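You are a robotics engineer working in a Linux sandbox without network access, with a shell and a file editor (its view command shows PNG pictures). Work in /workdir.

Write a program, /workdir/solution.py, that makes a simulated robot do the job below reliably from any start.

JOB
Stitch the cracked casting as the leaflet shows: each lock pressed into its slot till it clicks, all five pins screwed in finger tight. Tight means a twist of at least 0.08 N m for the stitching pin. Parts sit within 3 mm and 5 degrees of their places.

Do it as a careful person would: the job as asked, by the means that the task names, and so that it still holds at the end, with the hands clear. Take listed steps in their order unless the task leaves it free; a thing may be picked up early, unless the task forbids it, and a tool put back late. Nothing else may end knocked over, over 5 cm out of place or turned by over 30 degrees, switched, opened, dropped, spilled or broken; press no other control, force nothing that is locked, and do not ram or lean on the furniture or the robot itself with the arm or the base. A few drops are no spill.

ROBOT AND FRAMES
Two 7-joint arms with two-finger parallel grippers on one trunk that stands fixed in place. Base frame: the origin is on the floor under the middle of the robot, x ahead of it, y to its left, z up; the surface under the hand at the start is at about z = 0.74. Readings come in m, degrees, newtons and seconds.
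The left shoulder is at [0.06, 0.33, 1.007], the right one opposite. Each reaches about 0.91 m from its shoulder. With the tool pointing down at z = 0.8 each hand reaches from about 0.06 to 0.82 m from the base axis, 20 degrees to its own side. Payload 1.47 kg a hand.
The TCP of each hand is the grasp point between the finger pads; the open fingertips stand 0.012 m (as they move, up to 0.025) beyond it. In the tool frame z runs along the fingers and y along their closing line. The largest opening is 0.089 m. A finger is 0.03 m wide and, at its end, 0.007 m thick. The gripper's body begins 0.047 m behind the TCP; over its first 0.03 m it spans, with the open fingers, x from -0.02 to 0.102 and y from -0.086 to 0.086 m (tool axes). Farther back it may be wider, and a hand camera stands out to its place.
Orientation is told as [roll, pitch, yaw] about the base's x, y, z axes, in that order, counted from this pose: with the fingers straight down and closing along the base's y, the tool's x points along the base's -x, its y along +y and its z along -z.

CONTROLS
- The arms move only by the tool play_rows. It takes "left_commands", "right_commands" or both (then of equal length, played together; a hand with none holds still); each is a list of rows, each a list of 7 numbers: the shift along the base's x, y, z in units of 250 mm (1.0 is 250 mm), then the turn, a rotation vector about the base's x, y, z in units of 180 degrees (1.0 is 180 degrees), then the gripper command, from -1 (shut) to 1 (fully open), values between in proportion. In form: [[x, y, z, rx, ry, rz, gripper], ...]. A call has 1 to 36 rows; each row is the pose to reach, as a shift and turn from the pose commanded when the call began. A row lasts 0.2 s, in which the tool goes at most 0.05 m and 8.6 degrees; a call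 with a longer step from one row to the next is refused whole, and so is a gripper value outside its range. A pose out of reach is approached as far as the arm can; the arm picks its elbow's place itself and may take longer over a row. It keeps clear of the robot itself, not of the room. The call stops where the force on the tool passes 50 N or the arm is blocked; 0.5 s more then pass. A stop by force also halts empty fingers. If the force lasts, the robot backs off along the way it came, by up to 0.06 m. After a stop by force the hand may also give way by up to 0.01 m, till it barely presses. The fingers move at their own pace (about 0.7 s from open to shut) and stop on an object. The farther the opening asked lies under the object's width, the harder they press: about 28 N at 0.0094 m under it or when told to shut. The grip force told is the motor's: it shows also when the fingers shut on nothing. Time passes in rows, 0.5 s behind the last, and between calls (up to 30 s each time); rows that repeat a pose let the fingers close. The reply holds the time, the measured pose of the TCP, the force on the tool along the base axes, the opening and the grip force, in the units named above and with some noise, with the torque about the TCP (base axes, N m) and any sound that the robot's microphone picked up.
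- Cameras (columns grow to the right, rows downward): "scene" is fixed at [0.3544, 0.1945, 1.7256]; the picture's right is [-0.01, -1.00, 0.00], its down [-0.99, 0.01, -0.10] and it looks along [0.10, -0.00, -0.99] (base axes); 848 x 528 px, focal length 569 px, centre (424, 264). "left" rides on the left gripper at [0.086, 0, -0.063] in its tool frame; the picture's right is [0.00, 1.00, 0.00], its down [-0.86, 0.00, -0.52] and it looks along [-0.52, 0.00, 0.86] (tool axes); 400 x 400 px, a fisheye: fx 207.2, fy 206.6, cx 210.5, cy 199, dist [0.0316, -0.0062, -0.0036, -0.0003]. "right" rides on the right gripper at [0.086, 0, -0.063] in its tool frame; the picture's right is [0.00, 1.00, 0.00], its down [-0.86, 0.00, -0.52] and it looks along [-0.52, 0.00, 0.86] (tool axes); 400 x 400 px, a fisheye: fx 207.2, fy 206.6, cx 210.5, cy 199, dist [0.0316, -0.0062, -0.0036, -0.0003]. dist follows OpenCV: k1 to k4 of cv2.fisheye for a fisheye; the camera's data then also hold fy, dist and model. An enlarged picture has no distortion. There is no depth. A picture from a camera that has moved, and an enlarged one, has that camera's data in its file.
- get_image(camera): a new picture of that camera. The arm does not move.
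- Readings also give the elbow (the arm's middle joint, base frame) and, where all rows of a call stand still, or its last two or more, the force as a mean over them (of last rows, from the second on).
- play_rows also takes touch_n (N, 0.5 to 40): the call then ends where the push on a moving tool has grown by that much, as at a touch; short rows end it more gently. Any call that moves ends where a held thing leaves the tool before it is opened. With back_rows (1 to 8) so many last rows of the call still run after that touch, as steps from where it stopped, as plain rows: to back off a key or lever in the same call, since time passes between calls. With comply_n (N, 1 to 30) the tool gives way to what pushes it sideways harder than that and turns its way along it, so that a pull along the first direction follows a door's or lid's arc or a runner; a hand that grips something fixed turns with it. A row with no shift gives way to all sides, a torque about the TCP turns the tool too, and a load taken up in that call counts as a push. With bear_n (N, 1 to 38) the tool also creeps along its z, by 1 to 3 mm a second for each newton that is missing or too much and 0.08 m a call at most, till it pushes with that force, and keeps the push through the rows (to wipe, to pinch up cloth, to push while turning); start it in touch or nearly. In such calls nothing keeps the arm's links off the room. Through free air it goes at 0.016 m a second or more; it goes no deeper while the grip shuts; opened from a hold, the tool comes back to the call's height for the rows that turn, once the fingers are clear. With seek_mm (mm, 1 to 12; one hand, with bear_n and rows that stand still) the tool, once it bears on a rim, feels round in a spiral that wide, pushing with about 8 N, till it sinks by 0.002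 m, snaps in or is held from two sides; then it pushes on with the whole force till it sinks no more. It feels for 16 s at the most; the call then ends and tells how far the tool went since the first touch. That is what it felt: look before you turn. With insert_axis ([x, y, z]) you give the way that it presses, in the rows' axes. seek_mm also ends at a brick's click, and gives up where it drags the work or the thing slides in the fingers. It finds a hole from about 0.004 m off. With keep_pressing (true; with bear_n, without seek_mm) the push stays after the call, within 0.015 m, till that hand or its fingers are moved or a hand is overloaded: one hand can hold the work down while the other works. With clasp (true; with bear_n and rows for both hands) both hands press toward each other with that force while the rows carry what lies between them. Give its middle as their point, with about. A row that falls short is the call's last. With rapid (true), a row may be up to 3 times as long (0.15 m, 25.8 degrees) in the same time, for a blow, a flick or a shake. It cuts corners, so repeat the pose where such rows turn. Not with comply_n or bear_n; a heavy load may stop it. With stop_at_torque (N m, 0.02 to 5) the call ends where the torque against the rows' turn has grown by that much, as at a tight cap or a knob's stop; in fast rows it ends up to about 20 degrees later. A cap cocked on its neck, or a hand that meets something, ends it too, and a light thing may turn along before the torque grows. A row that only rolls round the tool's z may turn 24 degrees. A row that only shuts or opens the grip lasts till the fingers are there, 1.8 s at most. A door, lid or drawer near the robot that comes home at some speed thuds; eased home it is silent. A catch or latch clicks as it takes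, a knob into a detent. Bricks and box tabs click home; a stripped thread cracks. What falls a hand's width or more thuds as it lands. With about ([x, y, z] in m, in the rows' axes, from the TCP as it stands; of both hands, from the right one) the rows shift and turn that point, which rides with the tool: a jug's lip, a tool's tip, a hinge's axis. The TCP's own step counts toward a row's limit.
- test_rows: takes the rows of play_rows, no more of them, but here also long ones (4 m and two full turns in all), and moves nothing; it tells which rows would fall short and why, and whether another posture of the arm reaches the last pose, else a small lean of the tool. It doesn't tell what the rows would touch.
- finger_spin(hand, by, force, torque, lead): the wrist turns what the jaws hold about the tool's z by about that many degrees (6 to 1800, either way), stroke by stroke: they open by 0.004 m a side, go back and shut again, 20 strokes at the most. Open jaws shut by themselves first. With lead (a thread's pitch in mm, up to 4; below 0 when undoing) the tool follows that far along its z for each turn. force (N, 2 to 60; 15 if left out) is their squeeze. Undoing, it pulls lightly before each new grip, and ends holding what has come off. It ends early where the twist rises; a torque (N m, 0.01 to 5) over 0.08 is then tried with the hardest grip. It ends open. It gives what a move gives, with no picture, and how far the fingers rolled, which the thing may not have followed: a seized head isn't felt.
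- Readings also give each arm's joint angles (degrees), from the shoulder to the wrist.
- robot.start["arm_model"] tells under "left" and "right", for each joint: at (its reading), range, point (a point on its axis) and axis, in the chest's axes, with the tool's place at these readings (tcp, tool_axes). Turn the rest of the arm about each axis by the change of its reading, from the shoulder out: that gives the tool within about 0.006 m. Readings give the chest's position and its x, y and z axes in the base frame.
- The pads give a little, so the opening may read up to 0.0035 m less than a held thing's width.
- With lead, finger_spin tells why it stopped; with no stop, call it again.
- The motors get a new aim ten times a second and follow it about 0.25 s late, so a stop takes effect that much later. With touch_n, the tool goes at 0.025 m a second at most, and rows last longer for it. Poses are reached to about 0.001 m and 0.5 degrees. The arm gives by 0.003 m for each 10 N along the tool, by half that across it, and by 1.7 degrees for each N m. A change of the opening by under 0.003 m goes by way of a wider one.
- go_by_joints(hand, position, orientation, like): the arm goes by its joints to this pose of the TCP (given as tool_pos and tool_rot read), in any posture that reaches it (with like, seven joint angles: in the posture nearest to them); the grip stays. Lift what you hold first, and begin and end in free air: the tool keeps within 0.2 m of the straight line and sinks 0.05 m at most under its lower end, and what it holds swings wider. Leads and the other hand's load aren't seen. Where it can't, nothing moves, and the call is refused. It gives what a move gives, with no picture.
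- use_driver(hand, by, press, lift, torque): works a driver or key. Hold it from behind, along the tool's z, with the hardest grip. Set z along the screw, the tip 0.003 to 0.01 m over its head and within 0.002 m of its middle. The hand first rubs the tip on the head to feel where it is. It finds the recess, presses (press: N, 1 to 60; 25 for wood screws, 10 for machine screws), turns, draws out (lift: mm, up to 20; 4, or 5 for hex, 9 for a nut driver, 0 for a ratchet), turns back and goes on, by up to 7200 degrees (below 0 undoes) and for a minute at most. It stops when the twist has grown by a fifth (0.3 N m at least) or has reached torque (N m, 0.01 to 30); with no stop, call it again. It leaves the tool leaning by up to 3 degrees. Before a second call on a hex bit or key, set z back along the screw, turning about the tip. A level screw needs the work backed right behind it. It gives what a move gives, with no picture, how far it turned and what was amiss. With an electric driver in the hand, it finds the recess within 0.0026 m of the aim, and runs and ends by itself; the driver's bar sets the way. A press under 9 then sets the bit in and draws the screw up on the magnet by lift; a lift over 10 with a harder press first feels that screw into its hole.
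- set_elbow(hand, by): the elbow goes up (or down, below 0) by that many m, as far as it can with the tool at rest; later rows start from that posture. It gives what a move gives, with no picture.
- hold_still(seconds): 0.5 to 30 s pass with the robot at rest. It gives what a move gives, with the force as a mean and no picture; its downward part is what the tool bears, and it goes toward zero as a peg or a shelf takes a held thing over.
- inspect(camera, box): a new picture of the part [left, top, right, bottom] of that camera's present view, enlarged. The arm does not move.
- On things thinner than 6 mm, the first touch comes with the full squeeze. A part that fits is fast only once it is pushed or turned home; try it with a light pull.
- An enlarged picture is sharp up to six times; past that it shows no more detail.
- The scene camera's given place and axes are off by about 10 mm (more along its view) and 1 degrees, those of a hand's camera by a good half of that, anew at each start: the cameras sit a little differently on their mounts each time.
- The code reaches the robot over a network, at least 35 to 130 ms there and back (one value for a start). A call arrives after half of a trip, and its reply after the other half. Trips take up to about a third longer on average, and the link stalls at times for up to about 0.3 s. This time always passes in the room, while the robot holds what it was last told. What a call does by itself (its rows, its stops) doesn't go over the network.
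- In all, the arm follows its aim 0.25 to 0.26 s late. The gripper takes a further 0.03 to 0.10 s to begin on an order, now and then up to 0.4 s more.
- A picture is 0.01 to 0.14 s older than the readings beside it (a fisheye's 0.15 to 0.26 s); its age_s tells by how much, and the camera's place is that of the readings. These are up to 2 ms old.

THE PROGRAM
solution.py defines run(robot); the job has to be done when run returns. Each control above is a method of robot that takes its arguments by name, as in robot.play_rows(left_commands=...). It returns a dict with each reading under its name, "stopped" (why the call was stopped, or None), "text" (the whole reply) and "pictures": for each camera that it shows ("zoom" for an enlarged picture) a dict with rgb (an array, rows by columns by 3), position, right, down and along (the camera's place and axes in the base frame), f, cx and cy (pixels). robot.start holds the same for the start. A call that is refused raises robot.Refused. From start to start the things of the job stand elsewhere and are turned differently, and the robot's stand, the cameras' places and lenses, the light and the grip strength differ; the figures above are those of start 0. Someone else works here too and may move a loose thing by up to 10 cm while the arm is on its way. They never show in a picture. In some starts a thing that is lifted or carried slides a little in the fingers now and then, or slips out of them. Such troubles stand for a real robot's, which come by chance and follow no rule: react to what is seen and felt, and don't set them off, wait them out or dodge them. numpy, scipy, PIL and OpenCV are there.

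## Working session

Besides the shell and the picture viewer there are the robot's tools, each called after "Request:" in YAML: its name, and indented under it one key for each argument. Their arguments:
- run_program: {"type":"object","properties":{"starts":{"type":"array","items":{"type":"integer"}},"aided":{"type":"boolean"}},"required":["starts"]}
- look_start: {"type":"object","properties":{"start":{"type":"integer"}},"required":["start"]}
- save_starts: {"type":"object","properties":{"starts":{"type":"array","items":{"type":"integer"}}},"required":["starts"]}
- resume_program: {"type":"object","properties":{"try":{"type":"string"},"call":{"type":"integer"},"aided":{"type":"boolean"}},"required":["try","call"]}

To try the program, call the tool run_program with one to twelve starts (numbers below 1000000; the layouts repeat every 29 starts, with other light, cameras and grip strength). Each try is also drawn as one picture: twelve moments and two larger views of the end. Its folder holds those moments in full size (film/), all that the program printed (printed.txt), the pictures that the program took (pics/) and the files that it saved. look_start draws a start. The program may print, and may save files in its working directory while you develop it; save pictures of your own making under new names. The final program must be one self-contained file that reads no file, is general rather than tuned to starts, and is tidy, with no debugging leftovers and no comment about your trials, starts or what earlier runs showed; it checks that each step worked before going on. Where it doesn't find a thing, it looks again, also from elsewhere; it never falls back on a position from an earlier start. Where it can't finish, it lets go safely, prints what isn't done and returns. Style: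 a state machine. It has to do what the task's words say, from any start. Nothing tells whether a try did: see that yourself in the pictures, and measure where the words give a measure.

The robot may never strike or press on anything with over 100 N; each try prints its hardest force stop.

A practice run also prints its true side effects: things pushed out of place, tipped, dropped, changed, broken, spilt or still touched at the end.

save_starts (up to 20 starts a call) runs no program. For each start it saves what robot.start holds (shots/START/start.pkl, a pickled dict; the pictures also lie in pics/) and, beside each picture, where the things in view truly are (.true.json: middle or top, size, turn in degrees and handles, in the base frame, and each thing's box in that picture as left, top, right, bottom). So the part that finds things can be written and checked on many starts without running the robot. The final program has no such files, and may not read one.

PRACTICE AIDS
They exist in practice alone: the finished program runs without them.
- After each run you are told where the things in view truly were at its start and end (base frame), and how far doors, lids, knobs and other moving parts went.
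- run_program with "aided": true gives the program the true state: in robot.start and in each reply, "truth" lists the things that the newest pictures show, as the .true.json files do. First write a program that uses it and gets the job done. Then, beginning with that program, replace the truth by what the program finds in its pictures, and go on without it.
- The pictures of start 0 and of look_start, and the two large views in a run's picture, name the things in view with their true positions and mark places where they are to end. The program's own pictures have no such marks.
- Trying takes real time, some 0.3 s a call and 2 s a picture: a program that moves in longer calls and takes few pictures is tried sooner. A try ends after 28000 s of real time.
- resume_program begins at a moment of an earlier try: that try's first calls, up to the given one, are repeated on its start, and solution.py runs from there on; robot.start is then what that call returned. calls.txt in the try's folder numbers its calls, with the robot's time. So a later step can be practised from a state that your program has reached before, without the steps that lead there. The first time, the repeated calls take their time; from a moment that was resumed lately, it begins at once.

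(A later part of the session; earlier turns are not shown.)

```bash
cd /workdir; cat src/a_head.py src/b_geom.py src/c_view.py src/d_casting.py
```

```text
"""Stitch a cracked casting: press in six locks, then screw in five pins finger tight.

Everything is found with the hand cameras, which are first calibrated on the casting.
Lengths are in metres and angles in degrees; a pose is a 4 x 4 matrix in the base frame.
"""
import math
from collections import Counter, namedtuple
from enum import Enum, auto
from functools import lru_cache
from itertools import compress, product

import cv2
import numpy as np
from scipy import ndimage
from scipy.optimize import least_squares
from scipy.spatial.transform import Rotation

TABLE = 0.74
SHOULDER = (0.06, 0.33, 1.007)
ARM_LENGTH, WRIST_BACK, WRIST_OFFSET = 0.649, 0.247, 0.076
ROLL_LIMIT = 165.0  # of the last joint
ROW_SHIFT, ROW_TURN, ROW_ROLL, ROWS_MAX = 0.043, 7.5, 23.0, 36
OPENING_MAX, FINGER_HALF_WIDTH = 0.089, 0.015
HOVER = 0.065  # how far over a grip the hand looks at a part

# The casting's frame lies in the middle of its top, with x along the slots.
CASTING_HEIGHT = 0.026
PLATE_HALF = (0.058, 0.130)
LUGS_HALF = (0.072, 0.105, 0.005)
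SLOTS = ((7, -0.004, 0.063), (7, -0.002, 0.021), (5, -0.011, 0.105),  # lobes, x, y in the leaflet's order
         (5, 0.011, -0.021), (3, 0.006, -0.063), (3, 0.004, -0.105))
HOLES = ((-0.007, 0.084), (-0.004, 0.042), (0.005, 0.0), (0.010, -0.042), (0.004, -0.084))
SLOT_RADIUS, SLOT_DEPTH = 0.0053, 0.009
HOLE_RADIUS, HOLE_MOUTH = 0.0048, 0.005  # a pin drops so far before its thread takes

LOBE_RADIUS, LOBE_PITCH, WEB_HALF, LOCK_HEIGHT = 0.005, 0.011, 0.002, 0.016
LEAD_IN = 0.001  # the height of the narrower step along a lock's bottom
PIN_TIP = 0.031  # from the middle of a pin's head to its tip
HEAD_HALF, HEAD_FLATS = 0.0075, 0.0125
THREAD_PITCH, THREAD_TRAVEL = 0.0015, 0.009
TIGHT_TORQUE = 0.15  # N m: well over the 0.08 asked for, and still within what fingers pass on
TROUBLES_MAX = 30

MAT_BLUE = 0.17  # (blue - red) / (blue + red) of the mat
RACK_HALF = (0.084, 0.040, 0.009)
LEAFLET_SLOPE, LEAFLET_FACE, LEAFLET_HALF_WIDTH = 65.0, 0.30, 0.21


# ---------------------------------------------------------------------------- geometry

UP = np.array([0.0, 0.0, 1.0])
TOOL_DOWN = np.diag([-1.0, 1.0, -1.0])


def turn(vector):
    """Rotation matrix of a rotation vector in degrees."""
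    return Rotation.from_rotvec(vector, degrees=True).as_matrix()


def turn_between(start, end):
    """Rotation vector (base axes, degrees) that takes one pose's axes to another's."""
    return Rotation.from_matrix(end[:3, :3] @ start[:3, :3].T).as_rotvec(degrees=True)


def pose(position, axes=np.eye(3)):
    result = np.eye(4)
    result[:3, :3], result[:3, 3] = axes, position
    return result


def inverse(frame):
    return pose(-frame[:3, 3] @ frame[:3, :3], frame[:3, :3].T)


def shifted(frame, shift):
    return pose(frame[:3, 3] + shift, frame[:3, :3])


def moved(frame, change):
    """The pose after a shift (change[:3]) and a turn (change[3:]) in base axes."""
    return pose(frame[:3, 3] + change[:3], turn(change[3:6]) @ frame[:3, :3])


def nudged(frame, change):
    """The pose after a shift (change[:3]) and a turn (change[3:]) in its own axes."""
    return frame @ pose(change[:3], turn(change[3:6]))


def apply(frame, points):
    return np.asarray(points) @ frame[:3, :3].T + frame[:3, 3]


def unit(vector):
    return vector / np.maximum(np.linalg.norm(vector, axis=-1, keepdims=True), 1e-12)


def distance(a, b):
    """Distance between the origins of two poses."""
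    return float(np.linalg.norm(a[:3, 3] - b[:3, 3]))


def heading(vector):
    return math.degrees(math.atan2(vector[1], vector[0]))


def wrap(angle, period=360.0):
    return (angle + period / 2) % period - period / 2


def angle_between(a, b):
    return math.degrees(math.acos(np.clip(unit(a) @ unit(b), -1, 1)))


def tool_axes(yaw, pitch=0.0, bank=0.0):
    """Tool axes. A pitch above 0 lifts the camera's side; the bank is the slope of the closing line."""
    return Rotation.from_euler("yxz", [pitch, bank, yaw], degrees=True).as_matrix() @ TOOL_DOWN


def tool_yaw(tool):
    return heading(tool[:3, 1]) - 90.0


def tool_lean(tool):
    return angle_between(tool[:3, 2], -UP)


def ring(radius, z, count=24, x=0.0, phase=0.0):
    a = np.radians(phase + np.arange(count) * 360.0 / count)
    return np.c_[x + radius * np.cos(a), radius * np.sin(a), np.full(count, z)]


def corners(xs, ys, zs):
    return np.array(list(product(xs, ys, zs)), float)


def grid(radius, step):
    """Level offsets that fill a disc."""
    steps = np.arange(-int(radius / step), int(radius / step) + 1) * step
    offsets = corners(steps, steps, [0.0])
    return offsets[np.linalg.norm(offsets, axis=1) <= radius]


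class Box(namedtuple("Box", "frame half")):
    def distances(self, points):
        """Distance of each point from the box, below 0 inside it."""
        beyond = np.abs((points - self.frame[:3, 3]) @ self.frame[:3, :3]) - self.half
        return np.linalg.norm(np.maximum(beyond, 0), axis=-1) + np.minimum(beyond.max(-1), 0)

    @property
    def top(self):
        return self.frame[2, 3] + np.abs(self.frame[2, :3]) @ self.half

    def spans(self, points, margin=0.0):
        """Whether each point lies over or under this level box."""
        return np.all(np.abs((points - self.frame[:3, 3]) @ self.frame[:3, :2]) < np.add(self.half[:2], margin), -1)


# ---------------------------------------------------------------------------- shapes

def fingertip(opening):
    """How far the fingertips stand beyond the TCP."""
    return float(np.interp(opening, [0, 0.03, 0.045, 0.06, 0.075, 0.089],
                           [0.0245, 0.0243, 0.023, 0.0208, 0.0168, 0.012]))


def taper(front, back, spacing):
    """Points on the skin of a block between two rectangles, each given as (xs, ys, z)."""
    ends = np.array([corners(xs, ys, [z]).reshape(2, 2, 3) for xs, ys, z in (front, back)])
    for axis in range(3):
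        count = math.ceil(np.linalg.norm(np.diff(ends, axis=axis), axis=-1).max() / spacing) + 1
        ends = np.linspace(ends.take(0, axis), ends.take(1, axis), count, axis=axis)
    skin = np.ones(ends.shape[:3], bool)
    skin[1:-1, 1:-1, 1:-1] = False
    return ends[skin]


@lru_cache(maxsize=None)
def gripper_pieces(opening_mm):
    """The gripper as convex pieces (tool axes): those of the fingers, and those behind them."""
    inner, tip = opening_mm / 2000, fingertip(opening_mm / 1000)
    knuckle_y = np.interp(opening_mm, [0, 12, 30, 60, 89], [0.052, 0.057, 0.065, 0.077, 0.086])
    knuckle_z = np.interp(opening_mm, [0, 12, 30, 60, 89], [-0.032, -0.035, -0.042, -0.051, -0.064])
    pad, plate, link = (-FINGER_HALF_WIDTH, FINGER_HALF_WIDTH), (-0.011, 0.011), (-0.014, 0.014)
    finger = [taper((pad, (inner, inner + 0.007), tip), (pad, (inner, inner + 0.007), tip - 0.045), 0.004),
              taper((plate, (inner + 0.007, inner + 0.014), tip - 0.011),
                    (plate, (inner + 0.007, inner + 0.014), tip - 0.045), 0.007)]
    linkage = [taper((link, (inner + 0.002, inner + 0.020), tip - 0.036),
                     (link, (min(inner, 0.03), knuckle_y), knuckle_z), 0.009),
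               taper((link, (0.03, knuckle_y), knuckle_z), (link, (0.03, 0.05), -0.095), 0.012)]
    body = [taper(((-0.025, 0.025), (-0.05, 0.05), -0.044), ((-0.038, 0.038), (-0.047, 0.047), -0.145), 0.013),
            taper(((-0.058, -0.03), (-0.022, 0.022), -0.076), ((-0.058, -0.03), (-0.022, 0.022), -0.12), 0.013),
            taper(((0.073, 0.098), (-0.014, 0.014), -0.063), ((0.06, 0.108), (-0.014, 0.014), -0.09), 0.012),
            taper(((-0.045, 0.045), (-0.045, 0.045), -0.145), ((-0.06, 0.06), (-0.06, 0.06), -0.30), 0.03)]
    return finger + [p * [1, -1, 1] for p in finger], body + linkage + [p * [1, -1, 1] for p in linkage]


class Shape:
    """A kind of part: its convex pieces, the rim of its bright top if any, and the ways it can come to rest."""

    def __init__(self, name, pieces, top_rim, upright, toppled):
        self.name, self.pieces, self.top_rim = name, pieces, top_rim
        self.colour = "steel" if name == "pin" else "gold"
        self.skin = np.vstack(pieces)
        self.upright = upright
        self.rests = upright + toppled
        low, high = self.skin.min(0), self.skin.max(0)
        self.middle, self.half = (low + high) / 2, (high - low) / 2
        self.foot, self.radius = np.array([0, 0, low[2]]), float(np.linalg.norm(self.half))

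    def rest_height(self, axes):
        """Height of the origin over the surface that the part rests on."""
        return -float((self.skin @ axes[2]).min())

    def box(self, frame):
        return Box(frame @ pose(self.middle), self.half)


def lobe_places(lobes):
    return (np.arange(lobes) - (lobes - 1) / 2) * LOBE_PITCH


def lobed_rim(lobes, radius, centre):
    """Points on the level rim of a row of lobes, beside their outward directions."""
    around, rim = ring(1.0, 0.0, 36), []
    for i, offset in enumerate(lobe_places(lobes)):
        ends = ((i == 0) & (around[:, 0] < 0.5)) | ((i == lobes - 1) & (around[:, 0] > -0.5))
        outward = around[(np.abs(around[:, 1]) > 0.62) | ends]
        rim.append(np.c_[np.add(centre, [offset, 0, 0]) + radius * outward, outward])
    return np.vstack(rim)


def lock_shape(name, lobes):
    """A lock, with its origin in its middle and x along it."""
    xs, top = lobe_places(lobes), LOCK_HEIGHT / 2
    profile = ((LOBE_RADIUS - LEAD_IN / 2, -top), (LOBE_RADIUS, LEAD_IN - top), (LOBE_RADIUS, top))
    pieces = [np.vstack([ring(radius, z, 20, x) for radius, z in profile]) for x in xs]
    pieces.append(corners(xs[[0, -1]], (-WEB_HALF, WEB_HALF), (-top, top)))
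    upright = [turn([0, 0, yaw]) for yaw in range(0, 180, 10)]
    toppled = [axes @ turn([90, 0, 0]) for axes in upright]
    return Shape(name, pieces, lobed_rim(lobes, LOBE_RADIUS, [0, 0, top]), upright, toppled)


def pin_shape():
    """A pin, with its origin in the middle of its head, z towards its top and y across two flats."""
    corner = HEAD_FLATS / math.sqrt(3)
    profiles = ([(0.004, 0.0), (0.0044, 0.001), (0.005, 0.0187), (0.0029, 0.0203)], [(0.0029, 0.02), (0.0029, 0.024)])
    pieces = [np.vstack([ring(radius, z - PIN_TIP, 20) for radius, z in profile]) for profile in profiles]
    pieces.append(np.vstack([ring(corner, -HEAD_HALF, 6), ring(corner, HEAD_HALF, 6)]))
    toppled = [turn([0, 0, yaw]) @ turn([lean, 0, 0])
               for lean, step in ((30, 30), (58, 20), (90, 15)) for yaw in range(0, 360, step)]
    return Shape("pin", pieces, None, [np.eye(3)], toppled)


LOCKS = {7: lock_shape("long lock", 7), 5: lock_shape("medium lock", 5), 3: lock_shape("short lock", 3)}
PIN = pin_shape()


class Seat(namedtuple("Seat", "name shape x y")):
    """A slot or a hole of the casting."""

    @property
    def rim(self):
        lobes, radius = (1, HOLE_RADIUS) if self.shape is PIN else (len(self.shape.pieces) - 1, SLOT_RADIUS)
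        return lobed_rim(lobes, radius, [self.x, self.y, 0])

    @property
    def depth(self):
        """How deep a part goes in before it has to be pressed or screwed."""
        return HOLE_MOUTH if self.shape is PIN else SLOT_DEPTH

    @property
    def home_depth(self):
        return self.depth + THREAD_TRAVEL * (self.shape is PIN)

    def frame(self, casting, depth):
        """The pose of its part when that is so deep in it."""
        return casting @ pose([self.x, self.y, self.shape.rest_height(np.eye(3)) - depth])


SEATS = ([Seat(f"{LOCKS[lobes].name} {i % 2 + 1}", LOCKS[lobes], x, y) for i, (lobes, x, y) in enumerate(SLOTS)]
         + [Seat(f"pin {i + 1}", PIN, x, y) for i, (x, y) in enumerate(HOLES)])


# ---------------------------------------------------------------------------- pictures

def background(image, size):
    """An image less all that is smaller than size (pixels)."""
    step = max(size // 8, 1)
    coarse = ndimage.median_filter(image[step // 2::step, step // 2::step], 2 * size // step + 1, mode="mirror")
    return cv2.resize(coarse, image.shape[::-1])


class Lens:
    """What is known of a hand's camera: its pose on the tool, the doubt in that, and its colour balance."""

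    def __init__(self, picture, tool):
        axes = Rotation.from_matrix(np.c_[picture["right"], picture["down"], picture["along"]]).as_matrix()
        self.given = self.mount = inverse(tool) @ pose(picture["position"], axes)
        self.doubt, self.gains, self.calibrated = 0.012, np.ones(3), False


class View:
    """A picture of a hand's camera, taken with the tool at this pose and the fingers this far apart."""

    def __init__(self, picture, lens, tool, opening):
        self.picture, self.lens, self.tool, self.opening = picture, lens, tool, opening
        self.focal = np.array([picture["f"], picture.get("fy", picture["f"])], float)
        self.centre = np.array([picture["cx"], picture["cy"]], float) - 0.5
        self.dist = picture.get("dist")
        self.cache = {}

    @property
    def camera(self):
        return self.tool @ self.lens.mount

    def project(self, points, camera=None):
        camera = self.camera if camera is None else camera
        local = (np.asarray(points) - camera[:3, 3]) @ camera[:3, :3]
        if self.dist is None:
            return local[..., :2] / np.maximum(local[..., 2:], 1e-3) * self.focal + self.centre
        off_axis = np.hypot(local[..., :1], local[..., 1:2]) + 1e-12
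        theta = np.minimum(np.arctan2(off_axis, local[..., 2:]), 1.5)
        return local[..., :2] * (self.bend(theta) / off_axis) * self.focal + self.centre

    def bend(self, theta):
        return theta * np.polyval([*self.dist[::-1], 1.0], theta * theta)

    def scale(self, point):
        """Pixels per metre at a point."""
        return self.focal[0] / np.linalg.norm(point - self.camera[:3, 3])

    def sample(self, image, pixels):
        """The image's values at these pixels, 0 outside it."""
        spots = np.asarray(pixels, np.float32).reshape(-1, 2)
        padded = np.resize(spots, (math.ceil(max(len(spots), 1) / 1024), 1024, 2))
        return cv2.remap(image, padded, None, cv2.INTER_LINEAR).ravel()[:len(spots)].reshape(pixels.shape[:-1])

    def cover(self, pieces, frame):
        """Mask of the pixels that convex pieces cover."""
        mask, camera = np.zeros(self.picture["rgb"].shape[:2], np.uint8), self.camera
        for piece in pieces:
            points = apply(frame, piece)
            points = points[(points - camera[:3, 3]) @ camera[:3, 2] > 0.01]
            if len(points) > 2:
                hull = cv2.convexHull((16 * self.project(points)).round().astype(np.int32))
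                cv2.fillConvexPoly(mask, hull, 1, shift=4)
        return mask

    def layer(self, name):
        """One of the images that are worked out from the picture (see the layer_ methods)."""
        if name not in self.cache:
            self.cache[name] = getattr(self, "layer_" + name)().astype(np.float32)
        return self.cache[name]

    def layer_rgb(self):
        smooth = cv2.GaussianBlur(np.float32(self.picture["rgb"]), (0, 0), 1.0 if self.dist is None else 0.6)
< truncated lines 357-366 >
....ceil(self.lens.doubt * self.focal[0] / 0.11) + 1
        return 1 - cv2.dilate(hidden, np.ones((rim, rim), np.uint8), borderValue=1)

    def layer_blue(self):
        r, _, b = self.layer("rgb")
        return (b - r) / (b + r + 10)

    def layer_red(self):
        r, g, _ = self.layer("rgb")
        return (r - g) / (r + g + 10)

    def layer_slot_edge(self):
        green = self.layer("rgb")[1]
        return -green / max(np.percentile(green, 75), 20.0)

    def layer_gold_edge(self):
        r, g, b = self.layer("rgb")
        return (np.minimum(r, 1.25 * g) - b) / (0.5 * (r + b) + 60)

    def layer_steel_edge(self):
        return -np.log(self.layer("rgb").max(0) + 12)

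    def layer_mat(self):
        """1 where a pixel looks like the mat, down to -1 where it does not; so too the next layers."""
        return np.clip(4 * self.layer("blue") / MAT_BLUE - 2.2, -1, 1)

    def layer_wood(self):
        return np.clip((-0.1 - self.layer("blue")) / 0.1, -1, 1)

    def layer_gold(self):
        warm = (-0.07 - self.layer("blue")) / 0.08
        yellow = (0.155 - self.layer("red")) / 0.025
        return self.evidence(np.minimum(warm, yellow))

    def layer_steel(self):
        brightest, blue = self.layer("rgb").max(0), self.layer("blue")
        size = 2 * round(0.012 * self.focal[0] / (self.camera[2, 3] - TABLE)) + 1
        around = cv2.morphologyEx(brightest, cv2.MORPH_CLOSE, np.ones((size, size), np.uint8))
        unlike = MAT_BLUE - blue
        if self.dist is None:
            around = np.minimum(around, 1.2 * background(brightest, size))
            unlike = np.abs(blue - background(blue, size))
        light = brightest / (around + 1)
        neutral = np.minimum(blue + 0.10, 0.09 - self.layer("red")) / 0.04
        dark = ((0.5 if self.dist is None else 0.62) - light) / 0.1
        grey = np.minimum((unlike - 0.32 * MAT_BLUE) / 0.03, (0.85 - light) / 0.1)
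        return self.evidence(np.minimum(np.maximum(dark, grey), neutral))

    def evidence(self, likeness):
        """Only the bare mat rules a part out in full: any other thing might hide it."""
        return np.clip(likeness, -0.75 - 0.25 * self.layer("mat"), 1) * self.layer("clear")


class Outline(namedtuple("Outline", "view points normals where layer least")):
    """Points of a model's outline (model axes) near the place where, with their outward normals in one view."""

    def edges(self, pixels, reach):
        """Offset along each normal to the best edge within reach (pixels), and its weight."""
        step = max(0.5, reach / 12)
        span, count = math.ceil(max(1.0, step) / step), math.ceil(reach / step)
        offsets = np.arange(-count - span - 1, count + span + 2) * step
        spots = np.clip(pixels[:, None] + offsets[:, None] * self.normals[:, None],
                        0, np.array(self.view.layer("clear").shape[::-1]) - 1)
        profile = self.view.sample(self.view.layer(self.layer), spots)
        drop, offsets = profile[:, :-2 * span] - profile[:, 2 * span:], offsets[span + 1:-span - 1]
        before, middle, after = drop[:, :-2], drop[:, 1:-1], drop[:, 2:]
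        peak = (middle >= before) & (middle > after) & (middle > 0)
        merit = np.where(peak, middle * np.exp(-0.5 * (offsets / reach) ** 2), 0)
        rows, best = np.arange(len(pixels)), merit.argmax(1)
        a, b, c = before[rows, best], middle[rows, best], after[rows, best]
        found = offsets[best] + step * 0.5 * (a - c) / np.minimum(a - 2 * b + c, -1e-9)
        weight = np.clip(b / self.least - 0.5, 0, 1) * (merit[rows, best] > 0)
        return np.where(weight > 0, found, 0.0), weight


def rim_outline(view, frame, rim):
    """Outline of a rim on the top of a thing at this pose."""
    points, outward = np.hsplit(rim, 2)
    pixels = view.project(apply(frame, points))
    along = view.project(apply(frame, points + 1e-4 * np.cross(UP, outward))) - pixels
    normals = unit(np.c_[-along[:, 1], along[:, 0]])
    seen = view.sample(view.layer("clear"), pixels) > 0.9
    return Outline(view, points[seen], normals[seen], frame[:3, 3], "slot_edge", 0.08)


def silhouette(view, shape, frame, above=-1.0):
    """Outline of a part at this pose, as far as it is higher than above."""
    hulls = []
    for piece in shape.pieces:
        pixels = view.project(apply(frame, piece))
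        order = cv2.convexHull(pixels.astype(np.float32), returnPoints=False)[:, 0]
        sides = np.roll(pixels[order], -1, 0) - pixels[order]
        hulls.append((piece[order], pixels[order], sides, unit(np.c_[sides[:, 1], -sides[:, 0]])))
    gap = max(0.0006 * view.scale(frame[:3, 3]), 0.7)
    points, normals = [], []
    for i, (vertices, pixels, sides, outward) in enumerate(hulls):
        run = np.r_[0, np.cumsum(np.linalg.norm(sides, axis=1))]
        at = np.arange(gap / 2, run[-1], gap)
        side = np.searchsorted(run, at, "right") - 1
        share = ((at - run[side]) / (run[side + 1] - run[side]))[:, None]
        spots = pixels[side] + share * sides[side]
        on_model = vertices[side] + share * (np.roll(vertices, -1, 0) - vertices)[side]
        keep = (view.sample(view.layer("clear"), spots) > 0.9) & (apply(frame, on_model)[:, 2] > above)
        for j, (_, other, _, other_outward) in enumerate(hulls):
            if j != i:
                keep &= (spots @ other_outward.T - np.sum(other * other_outward, 1)).max(1) > 0.3
        points.append(on_model[keep])
        normals.append(outward[side][keep])
    if shape.top_rim is not None and frame[2, 2] > 0.7:
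        top = rim_outline(view, frame, shape.top_rim)
        points.append(top.points)
        normals.append(top.normals)
    return Outline(view, np.vstack(points), np.vstack(normals), frame[:3, 3], shape.colour + "_edge", 0.06)


def fit_edges(outlines_of, pixels_of, spread, reaches, start=None):
    """Fit parameters so that model outlines lie on the pictures' edges, looking ever less far for them.

    spread is how far from 0 each parameter is believed to be (0 holds it). Returns the
    parameters and, for each outline, the share of its points that lie on an edge.
    """
    spread = np.array(spread, float)
    values, free = np.zeros(len(spread)) if start is None else np.array(start), np.flatnonzero(spread)
    for reach in reaches:
        slopes, gaps, weights = [], [], []
        for outline in outlines_of(values):
            if len(outline.points) >= 8:
                pixels, scale = pixels_of(values, outline), outline.view.scale(outline.where)
                offsets, weight = outline.edges(pixels, max(reach * scale, 1.5))
                trials = [values + 0.01 * spread * (np.arange(len(spread)) == i) for i in free]
                slopes.append(np.array([np.sum((pixels_of(trial, outline) - pixels) * outline.normals, 1)
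                                        for trial in trials]).T / (0.01 * scale))
                gaps.append(offsets / scale)
                weights.append(weight)
        if not slopes:
            break
        slopes, gaps, weights = np.vstack(slopes), np.concatenate(gaps), np.concatenate(weights)
        step = np.zeros(len(free))
        for softness in (1.0, 0.5, 0.25, 0.15, 0.15):
            trust = weights / (1 + ((gaps - slopes @ step) / (softness * reach)) ** 2) / (0.6 * reach) ** 2
            step = np.linalg.solve(slopes.T @ (slopes * trust[:, None]) + np.eye(len(free)),
                                   slopes.T @ (gaps * trust) - values[free] / spread[free])
        values[free] += step * spread[free]
    support = []
    for outline in outlines_of(values):
        if len(outline.points) < 8:
            support.append(0.0)
            continue
        tolerance = max(0.0004 * outline.view.scale(outline.where), 0.7)
        offsets, weight = outline.edges(pixels_of(values, outline), 3 * tolerance)
        support.append(float(np.mean(weight * (np.abs(offsets) < tolerance))))
    return values, support


# ---------------------------------------------------------------------------- finding the casting

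def level_grid(centre, radius, step):
    """Square grid of points on a level plane, with x growing along its columns and y along its rows."""
    steps = np.arange(-round(radius / step), round(radius / step) + 1) * step
    return centre + np.stack([*np.meshgrid(steps, steps), np.zeros((len(steps), len(steps)))], -1)


@lru_cache(maxsize=None)
def casting_template(yaw, step):
    """The pattern of slots and holes from above, and the mask of the plate round it."""
    points = level_grid(np.zeros(3), 0.14, step) @ turn([0, 0, yaw])
    centres = [(x + offset, y) for lobes, x, y in SLOTS for offset in lobe_places(lobes)] + list(HOLES)
    nearest = np.linalg.norm(points[:, :, None, :2] - np.array(centres), axis=-1).min(-1)
    pattern = np.clip((SLOT_RADIUS - nearest) / step + 0.5, 0, 1)
    plate = np.all(np.abs(points[..., :2]) < np.array(PLATE_HALF) - 0.005, -1)
    return np.float32(pattern), np.uint8(plate)


def match_casting(view, centre, radius, yaws, step):
    """Where the casting seems to be in one view, at the height of centre, and how well it matches."""
    points = level_grid(centre, radius + 0.14, step)
    warmth = np.clip(np.maximum(view.layer("red") - 0.03, -0.1 - view.layer("blue")), 0, 0.22)
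    picture = view.sample(warmth * view.layer("clear"), view.project(points))
    picture[::2, ::2] += 0.01
    best = (-1.0, None)
    for yaw in yaws:
        pattern, plate = casting_template(round(yaw), step)
        scores = np.nan_to_num(cv2.matchTemplate(picture, pattern, cv2.TM_CCOEFF_NORMED, mask=plate), posinf=0)
        _, score, _, (column, row) = cv2.minMaxLoc(scores)
        if score > best[0]:
            best = (score, pose(points[row + len(plate) // 2, column + len(plate) // 2], turn([0, 0, round(yaw)])))
    return best


def match_casting_near(view, casting, radius):
    """As match_casting, for a camera whose height is in doubt, near an expected pose."""
    yaws = heading(casting[:3, 0]) + np.arange(-4, 5, 2)
    return max((match_casting(view, casting[:3, 3] + UP * rise, radius, yaws, 0.002)
                for rise in np.arange(-0.018, 0.02, 0.006)), key=lambda match: match[0])


def balance_colours(lens, views, castings):
    """Set the camera's gains so that the casting's plate comes out grey."""
    plate = corners(np.linspace(-0.045, 0.045, 10), np.linspace(-0.12, 0.12, 25), [0])
    samples = []
    for view, casting in zip(views, castings):
        pixels = view.project(apply(casting, plate))
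        seen = view.sample(view.layer("clear"), pixels) > 0.9
        colours = np.array([view.sample(np.float32(view.picture["rgb"][..., i]), pixels[seen]) for i in range(3)]).T
        samples.append((colours / (colours.mean(1, keepdims=True) + 1))[colours.max(1) < 245])
    if sum(map(len, samples)) > 20:
        gains = 1 / np.median(np.vstack(samples), 0)
        lens.gains = gains / gains.mean()
    for view in views:
        view.cache.clear()


def casting_marks(view, casting, filled, others=()):
    """Two outlines in the casting's axes: the rims of its empty seats, and the locks in the filled ones.

    others lists shape and pose of further parts that may hide them.
    """
    def merged(outlines, hidden):
        points, normals = np.vstack([o.points for o in outlines]), np.vstack([o.normals for o in outlines])
        hidden = np.float32(cv2.dilate(hidden, np.ones((9, 9), np.uint8)))
        seen = view.sample(hidden, view.project(apply(casting, points))) < 0.1
        return outlines[0]._replace(points=points[seen], normals=normals[seen], where=casting[:3, 3])

    hidden = view.cover([], casting)
    for shape, frame in [*others, *((PIN, seat.frame(casting, seat.depth)) for seat in filled if seat.shape is PIN)]:
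        hidden |= view.cover(shape.pieces, frame)
    locks, covered = [], hidden.copy()
    for seat in filled:
        if seat.shape is not PIN:
            frame = seat.frame(casting, seat.depth)
            outline = silhouette(view, seat.shape, frame, casting[2, 3] + 0.0015)
            locks.append(outline._replace(points=apply(inverse(casting) @ frame, outline.points)))
            covered |= view.cover(seat.shape.pieces, frame)
    rims = [rim_outline(view, casting, seat.rim) for seat in SEATS if seat not in filled]
    return [merged(outlines, mask) for outlines, mask in ((rims, covered), (locks, hidden)) if outlines]


def calibrate(lens, views, casting, casting_doubt, filled=()):
    """Fit the camera's mount and the casting's pose to views of the casting; None if they do not agree."""
    spread = np.r_[[0.008] * 3, [0.8] * 3, casting_doubt, casting_doubt, 0, 0, 0, 200 * casting_doubt]
    matches = [(view, *match_casting_near(view, casting, 0.04)) for view in views]
    matches = [(view, seeming) for view, score, seeming in matches if score > 0.3]
    if len(matches) < 2:
        return None
    marks = corners((-0.03, 0.03), (-0.06, 0.06), [0])
    seen = [view.project(apply(seeming, marks)) for view, seeming in matches]

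    def project(values, view, points):
        return view.project(apply(moved(casting, values[6:]), points), view.tool @ nudged(lens.given, values[:6]))

    def misses(shares):
        return np.concatenate([shares] + [(project(shares * spread, view, marks) - pixels).ravel()
                                          / (0.001 * view.scale(casting[:3, 3]))
                                          for (view, _), pixels in zip(matches, seen)])

    def outlines(values):
        lens.mount = nudged(lens.given, values[:6])
        return [max(casting_marks(view, moved(casting, values[6:]), filled), key=lambda outline: len(outline.points))
                for view, _ in matches]

    before = lens.mount
    values, support = fit_edges(outlines, lambda values, outline: project(values, outline.view, outline.points),
                                spread, (0.004, 0.003, 0.002, 0.002, 0.001, 0.001, 0.0006, 0.0006),
                                least_squares(misses, np.zeros(12), loss="soft_l1").x * spread)
    if sum(share > 0.6 for share in support) < max(2, 0.6 * len(support)):
        lens.mount = before
        return None
    lens.doubt, lens.calibrated = 0.0008, True
    balance_colours(lens, views, [moved(casting, values[6:])] * len(views))
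    return moved(casting, values[6:])


def refit_casting(view, casting, filled, others):
    """The casting's pose as this view shows it, near the one expected; None if it is not there."""
    marks = casting_marks(view, casting, filled, others)
    values, support = fit_edges(lambda values: marks,
                                lambda values, outline: view.project(apply(moved(casting, values), outline.points)),
                                (0.002, 0.002, 0, 0, 0, 0.3), (0.004, 0.003, 0.002, 0.001, 0.0006, 0.0006))
    counts = [len(outline.points) for outline in marks]
    return moved(casting, values) if np.dot(support, counts) > max(0.5 * sum(counts), 60) else None
```

```bash
cd /workdir; cat src/e_parts.py src/f_bench.py
```

```text
# ---------------------------------------------------------------------------- finding the parts

class Sighting(namedtuple("Sighting", "shape frame area likeness support")):
    """A part's pose, with how much of its colour it explains, how pure that is, and how well its edges fit."""

    @property
    def sure(self):
        return self.likeness > 0.3 and self.support > 0.5

    @property
    def middle(self):
        return apply(self.frame, self.shape.middle)

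    @property
    def stands_on_mat(self):
        return self.frame[2, 2] > 0.999 and abs(self.middle[2] - self.shape.half[2] - TABLE) < 0.0015


def judge(shape, frame, views, evidence, support):
    """The sighting of a part at this pose; evidence holds a likeness image for each view."""
    total = covered = 0.0
    for view, likeness in zip(views, evidence):
        mask = view.cover(shape.pieces, frame) * view.layer("clear")
        total += float(np.sum(mask * likeness)) / view.focal.prod()
        covered += float(mask.sum()) / view.focal.prod()
    support = [share for share in support if share > 0] or [0.0]
    return Sighting(shape, frame, total, total / max(covered, 1e-4), float(np.mean(support)))


def fit_part(shape, frame, views, spread, yaw=0.0, above=-1.0):
    """Refine a part's pose on its edges. spread is for a shift and a turn in level axes of this yaw."""
    axes = turn([0, 0, yaw])

    def trial(values):
        return moved(frame, np.r_[axes @ values[:3], axes @ values[3:]])

    values, support = fit_edges(lambda values: [silhouette(view, shape, trial(values), above) for view in views],
                                lambda values, outline: outline.view.project(apply(trial(values), outline.points)),
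                                spread, (0.003, 0.002, 0.0012, 0.0008, 0.0006))
    return trial(values), support


def fit_resting(shape, frame, views, evidence):
    """The best sighting near a pose in which the part keeps its height and its lean."""
    starts = [frame] if shape is not PIN else [frame, frame @ pose(np.zeros(3), turn([0, 0, 30]))]
    fits = [fit_part(shape, start, views, (0.003, 0.003, 0.0003, 0, 0, 20)) for start in starts]
    frame, support = max(fits, key=lambda fit: sum(fit[1]))
    return judge(shape, frame, views, evidence, support)


def fill(view, likeness, shape, frame, shifts):
    """How much of the likeness image a part would cover, shifted by each of these from its pose."""
    step = max(1, round(0.0022 * view.scale(frame[:3, 3])))
    rows, columns = np.nonzero(view.cover(shape.pieces, frame)[::step, ::step])
    offsets = view.project(frame[:3, 3] + shifts) - view.project(frame[:3, 3])
    return view.sample(likeness, offsets[:, None] + step * np.c_[columns, rows]).sum(1) * step ** 2 / view.focal.prod()


def guess_poses(shapes, views, evidence, centre, radius, levels):
    """The few shapes and resting poses round centre that best cover the parts' colour in all views."""
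    smooth = [cv2.GaussianBlur(likeness, (0, 0), 0.0007 * view.scale(centre))
              for view, likeness in zip(views, evidence)]
    shifts, guesses = grid(radius, 0.002), []
    for shape, level in product(shapes, levels):
        for index, axes in enumerate(shape.rests):
            frame = pose(np.r_[centre[:2] - (axes @ shape.middle)[:2], level + shape.rest_height(axes)], axes)
            areas = sum(fill(view, likeness, shape, frame, shifts) for view, likeness in zip(views, smooth))
            favour = 1.25 if index < len(shape.upright) else 1.0
            guesses.append((favour * areas.max(), shape, shifted(frame, shifts[areas.argmax()])))
    guesses.sort(key=lambda guess: -guess[0])
    chosen = []
    for area, shape, frame in guesses:
        if area > max(0.6 * guesses[0][0], 0) and len(chosen) < 6 and all(
                kind is not shape or distance(frame, other) > 0.008 or np.linalg.norm(turn_between(frame, other)) > 25
                for kind, other in chosen):
            chosen.append((shape, frame))
    return chosen


def right_way_up(part, view):
    """A lock that lies on its side, with its z set away from the step along its bottom."""
    xs = np.arange(-part.shape.half[0], part.shape.half[0], 0.0002)[5:-5]
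    aside = np.abs(xs[:, None] - lobe_places(len(part.shape.pieces) - 1)).min(1)
    ys = np.sign(part.frame[2, 1]) * np.sqrt(np.maximum(LOBE_RADIUS ** 2 - aside ** 2, WEB_HALF ** 2))
    zs = np.outer([1, -1], LOCK_HEIGHT / 2 - LEAD_IN * np.array([0.7, 1.1, 1.5, 1.9]))
    points = np.stack(np.broadcast_arrays(xs[:, None, None], ys[:, None, None], zs), -1)
    shades = view.sample(view.layer("rgb")[1], view.project(apply(part.frame, points)))
    at_top, at_bottom = np.abs(np.diff(shades)).mean((0, 2))
    return part if at_bottom > at_top else part._replace(frame=nudged(part.frame, [0, 0, 0, 180, 0, 0]))


def fit_freely(part, views, evidence):
    """A sighting refined in all six freedoms, where that fits clearly better: the part may lean on something."""
    tilts = [0] if part.support > 0.6 else [0, 12, -12, 25, -25]
    level = unit(np.cross(UP, part.frame[:3, part.shape.half.argmax()]))
    fits = [fit_part(part.shape, moved(part.frame, np.r_[UP * abs(tilt) / 3000, tilt * level]), views,
                     (0.003, 0.003, 0.004, 15, 15, 15)) for tilt in tilts]
    frame, support = max(fits, key=lambda fit: sum(fit[1]))
    return judge(part.shape, frame, views, evidence, support) if np.mean(support) > part.support + 0.12 else part


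def locate(guesses, views, evidence, possible):
    """The possible sighting, near one of these shapes and poses, that best explains the views; or None."""
    sightings = sorted((fit_resting(shape, frame, views, evidence) for shape, frame in guesses),
                       key=lambda sighting: -sighting.area * (0.1 + sighting.support))
    if len(views) > 1:
        sightings = [fit_freely(sighting, views, evidence) for sighting in sightings[:2]]
    best = max(filter(possible, sightings), key=lambda sighting: sighting.area * (0.1 + sighting.support), default=None)
    if best is not None and best.shape is not PIN and abs(best.frame[2, 1]) > 0.7:
        return right_way_up(best, max(views, key=lambda view: view.scale(best.middle)))
    return best


def best_fit(shape, starts, views, spread, yaw=0.0, above=-1.0):
    """The best sighting that fits from any of these poses."""
    evidence = [view.layer(shape.colour) for view in views]
    fits = [fit_part(shape, start, views, spread, yaw, above) for start in starts]
    return max((judge(shape, frame, views, evidence, support) for frame, support in fits),
               key=lambda sighting: sighting.support + 0.5 * sighting.likeness)


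def locate_held(shape, frame, view, suspect):
    """A part between the fingers, which may have slid or swung in their plane from the pose expected."""
    yaw, (across, spin) = tool_yaw(view.tool), (0.0, 8) if shape is PIN else (0.001, 0.5)
    unmoved = best_fit(shape, [frame], [view], (0.003, across, 0, 0, 0.4, spin), yaw)
    if unmoved.support > (0.75 if suspect else 0.55):
        return unmoved
    axes = turn([0, 0, yaw])
    starts = [moved(frame, np.r_[axes @ [along, 0, 0], axes @ [0, swing, 0]])
              for along, swing in product((-0.01, -0.005, 0, 0.005, 0.01), (-24, -12, 0, 12, 24))]
    slid = best_fit(shape, starts, [view], (0.004, across, 0.002, 0, 10, spin), yaw)
    return slid if slid.support > unmoved.support + 0.15 else unmoved


def locate_seated(seat, casting, view):
    """The part in a seat, at whatever depth."""
    spins = (0, 20, 40) if seat.shape is PIN else (0,)
    starts = [seat.frame(casting, depth) @ pose(np.zeros(3), turn([0, 0, spin]))
              for depth, spin in product(np.arange(seat.home_depth, 0.002, -0.0045), spins)]
    spread = (0.0003, 0.0003, 0.004, 0, 0, 15 if seat.shape is PIN else 0.5)
    return best_fit(seat.shape, starts, [view], spread, above=casting[2, 3] + 0.0015)


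# ---------------------------------------------------------------------------- the work place

def from_above(views, layer, points):
    """A layer at these points, mainly from the views that look most steeply at them; 0 where none shows them."""
    total, weights = 0.0, 1e-5
    for view in views:
        pixels = view.project(points)
        weight = view.sample(view.layer("clear"), pixels) * unit(view.camera[:3, 3] - points)[..., 2] ** 10
        total, weights = total + weight * view.sample(view.layer(layer), pixels), weights + weight
    return np.float32(total / weights)


def match_block(image, points, half, yaws, allowed):
    """The score and pose of the rectangle that is best set off from its surroundings in an image of points."""
    best = (0.0, None)
    around = level_grid(np.zeros(3), math.hypot(*half) + 0.02, points[0, 1, 0] - points[0, 0, 0])
    for yaw in yaws:
        beyond = (np.abs(around @ turn([0, 0, yaw]))[..., :2] - half).max(-1)
        inside, band = beyond < 0, (beyond >= 0) & (beyond < 0.016)
        scores = cv2.filter2D(image, -1, inside / inside.sum() - band / band.sum()) * allowed / 2
        if scores.max() > best[0]:
            best = (scores.max(), pose(points.reshape(-1, 3)[scores.argmax()], turn([0, 0, yaw])))
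    return best


class Bench:
    """What is known of the work place: its large things, the loose parts, and the parts in their seats."""

    def __init__(self):
        self.casting = self.mat = self.rack = self.leaflet = None
        self.views = []  # the wide views that the map is made of
        self.loose, self.doubted = [], []  # sightings, and places where one was not borne out
        self.filled, self.done = set(), set()  # seats with a part in them, and those where it is home

    def map_out(self, view):
        """Find the mat, the foot of the leaflet and the rack, with the help of one more wide view."""
        views = self.views = self.views[:7] + [view]
        plane = pose([*self.casting[:2, 3], TABLE], self.casting[:3, :3])
        local = level_grid(np.zeros(3), 0.6, 0.004)
        points = apply(plane, local)
        mat = from_above(views, "mat", points)
        labels, count = ndimage.label(ndimage.binary_opening(mat > 0, iterations=2))
        if not count:
            return
        spots = local[labels == 1 + np.bincount(labels.ravel())[1:].argmax()]
        low, high = spots.min(0), spots.max(0)
        if self.mat is not None:
            known = apply(inverse(plane) @ self.mat.frame, [-self.mat.half, self.mat.half])
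            low, high = np.minimum(low, known.min(0)), np.maximum(high, known.max(0))
        self.mat = Box(plane @ pose((low + high) / 2), (high - low) / 2)

        behind = self.mat.spans(points, -0.02) & (points[..., 0] > self.casting[0, 3] + LUGS_HALF[0])
        ahead = -heading(plane[:3, 0])
        score, strip = match_block(-mat, local, (0.016, LEAFLET_HALF_WIDTH), ahead + np.arange(-25, 26), behind)
        if score > 0.3:
            self.leaflet = plane @ strip @ pose([-0.016, 0, 0])

        wood = from_above(views, "wood", points + UP * 2 * RACK_HALF[2]) * self.mat.spans(points)
        score, rack = match_block(wood, local, RACK_HALF[:2], range(0, 180, 3), self.mat.spans(points))
        if score > 0.6:
            self.rack = Box(shifted(plane @ rack, UP * RACK_HALF[2]), np.array(RACK_HALF))

    def track_casting(self, view, held=()):
        """Follow the casting, which is not fixed, in a close view of it. Tells whether it is there."""
        casting = refit_casting(view, self.casting, self.filled,
                                [*held, *((part.shape, part.frame) for part in self.loose)])
        self.casting = self.casting if casting is None else casting
        return casting is not None

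    def platforms(self):
        """The things that a part can lie on, besides the mat."""
        plate = Box(self.casting @ pose([0, 0, -CASTING_HEIGHT / 2]), np.array([*PLATE_HALF, CASTING_HEIGHT / 2]))
        return [plate] + ([] if self.rack is None else [self.rack])

    def leaflet_box(self):
        face = self.leaflet @ pose(np.zeros(3), turn([0, -LEAFLET_SLOPE, 0]))
        half = np.array([LEAFLET_FACE / 2, LEAFLET_HALF_WIDTH + 0.005, 0.07])
        return Box(face @ pose(half * [1, 0, -1]), half)

    def parts(self, without=()):
        """Shape and pose of each known part, but for these sightings and seats."""
        loose = [(part.shape, part.frame) for part in self.loose if not any(part is other for other in without)]
        return loose + [(seat.shape, seat.frame(self.casting, seat.home_depth if seat in self.done else seat.depth))
                        for seat in self.filled if not any(seat is other for other in without)]

    def obstacles(self, without=()):
        """Boxes round all that stands on the table, what may stand beside the mat, and the wall behind it."""
        if self.casting is None:
            return []
        boxes = self.platforms() + [shape.box(frame) for shape, frame in self.parts(without)]
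        boxes.append(Box(self.casting @ pose([0, 0, LUGS_HALF[2] - CASTING_HEIGHT]), np.array(LUGS_HALF)))
        if self.leaflet is not None:
            boxes.append(self.leaflet_box())
        if self.mat is not None and self.mat.half[1] > 0.33:
            boxes += [Box(self.mat.frame @ pose([0, side * (self.mat.half[1] + 0.24), 0]), np.array([0.6, 0.2, 0.055]))
                      for side in (-1, 1)]
        if self.mat is not None and self.mat.half[0] > 0.28:
            boxes.append(Box(self.mat.frame @ pose([self.mat.half[0] + 0.1, 0, 0]), np.array([0.1, 1.0, 1.0])))
        return boxes

    def levels(self, point, radius):
        """Heights of the surfaces on which a part near this point may rest."""
        locks = [seat.shape.box(seat.frame(self.casting, seat.depth)) for seat in self.done if seat.shape is not PIN]
        tops = sorted({round(box.top, 3) for box in self.platforms() + locks if box.spans(point, radius)})
        return tops + [TABLE] * (not any(box.spans(point, -radius - 0.01) for box in self.platforms()))

    def evidence(self, view, colour, without=()):
        """A view's likeness to a colour, less what the other known parts explain."""
        known = np.zeros(view.layer(colour).shape, np.uint8)
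        for shape, frame in self.parts(without):
            size = 2 * math.ceil(0.002 * view.scale(frame[:3, 3])) + 1
            known |= cv2.dilate(view.cover(shape.pieces, frame), np.ones((size, size), np.uint8))
        return np.where(known, np.minimum(view.layer(colour), 0), view.layer(colour))

    def spots(self, view, colour, thorough):
        """Places where a wide view shows this colour unexplained; on the casting and the mat's edge if thorough."""
        likeness = self.evidence(view, colour)
        if self.leaflet is not None:
            box = self.leaflet_box()
            skin = taper(*[((-box.half[0], box.half[0]), (-box.half[1], box.half[1]), z)
                           for z in (-box.half[2], box.half[2] + 0.004)], 0.02)
            skin = apply(box.frame, skin)
            likeness = likeness * (1 - view.cover([skin[skin[:, 2] > TABLE - 0.005]], np.eye(4)))
        points = level_grid(np.array([*view.camera[:2, 3], TABLE + 0.015]), 1.15 * (view.camera[2, 3] - TABLE), 0.002)
        found = (view.sample(likeness, view.project(points)) > 0.3) & self.mat.spans(points, 0.01)
        labels, count = ndimage.label(ndimage.binary_closing(ndimage.binary_opening(found), iterations=2))
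        blobs = [points[labels == label] for label in range(1, count + 1)]
        around = ring(0.045 if colour == "gold" else 0.02, 0.0)
        places = [blob.mean(0) for blob in blobs if 12 <= len(blob) <= 1500
                  and view.sample(view.layer("clear"), view.project(blob.mean(0) + around)).mean() > 0.85]
        plain = [self.mat.spans(place, -0.02) and not self.platforms()[0].spans(place, 0.008) for place in places]
        return [*compress(places, plain), *compress(places, np.logical_not(plain) & thorough)]

    def can_rest(self, part, without=()):
        """Whether a part could stay so: one that leans needs something to lean on."""
        if np.abs(part.frame[2, :3]).max() > 0.97 or (part.shape is PIN and abs(part.frame[2, 2]) < 0.25):
            return True
        skin = apply(part.frame, part.shape.skin)
        return any(box.top > skin[:, 2].min() + 0.003 and box.distances(skin).min() < 0.008
                   for box in self.obstacles(without))

    def sight(self, colour, views, centre, radius, earlier=()):
        """The part of this colour that the views show round centre, or None. earlier holds its last sighting."""
        evidence = [self.evidence(view, colour, earlier) for view in views]
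        shapes = [shape for shape in (PIN, *LOCKS.values()) if shape.colour == colour]
        guesses = guess_poses(shapes, views, evidence, centre, radius, self.levels(centre, radius))
        guesses += [(part.shape, part.frame) for part in earlier]
        return locate(guesses, views, evidence, lambda part: part.likeness > 0.3 and self.can_rest(part, earlier))

    def note(self, colour, view, spot, thorough):
        """Take note of the part, loose or in a seat, that a close view of a spot shows."""
        for seat in SEATS:
            if (seat not in self.filled and seat.shape.colour == colour
                    and math.hypot(*(seat.frame(self.casting, 0)[:3, 3] - spot)[:2]) < 0.018):
                part = locate_seated(seat, self.casting, view)
                if part.sure and part.support > 0.7:
                    self.filled.add(seat)
                    return
        part = self.sight(colour, [view], spot, 0.022)
        if part is not None and all(np.linalg.norm(part.middle - other.middle) > 0.008 for other in self.loose):
            doubts = sum(np.linalg.norm(part.middle - place) < 0.015 for place in self.doubted)
            if part.support > (0.33 if thorough and part.likeness > 0.6 else 0.5) + 0.1 * doubts:
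                self.loose.append(part)

    def missing(self):
        """How many parts of each shape are neither seated nor known to lie anywhere."""
        return (Counter(seat.shape for seat in SEATS if seat not in self.filled)
                - Counter(part.shape for part in self.loose))

    def forget(self, part):
        self.loose = [other for other in self.loose if other is not part]

    def forget_vanished(self, view):
        """Drop the loose parts in whose place a view shows the bare mat."""
        for part in self.loose:
            mask = view.cover(part.shape.pieces, part.frame) * view.layer("clear") > 0
            if mask.sum() > 60 and np.mean(view.layer(part.shape.colour)[mask] < -0.9) > 0.75:
                self.forget(part)
```

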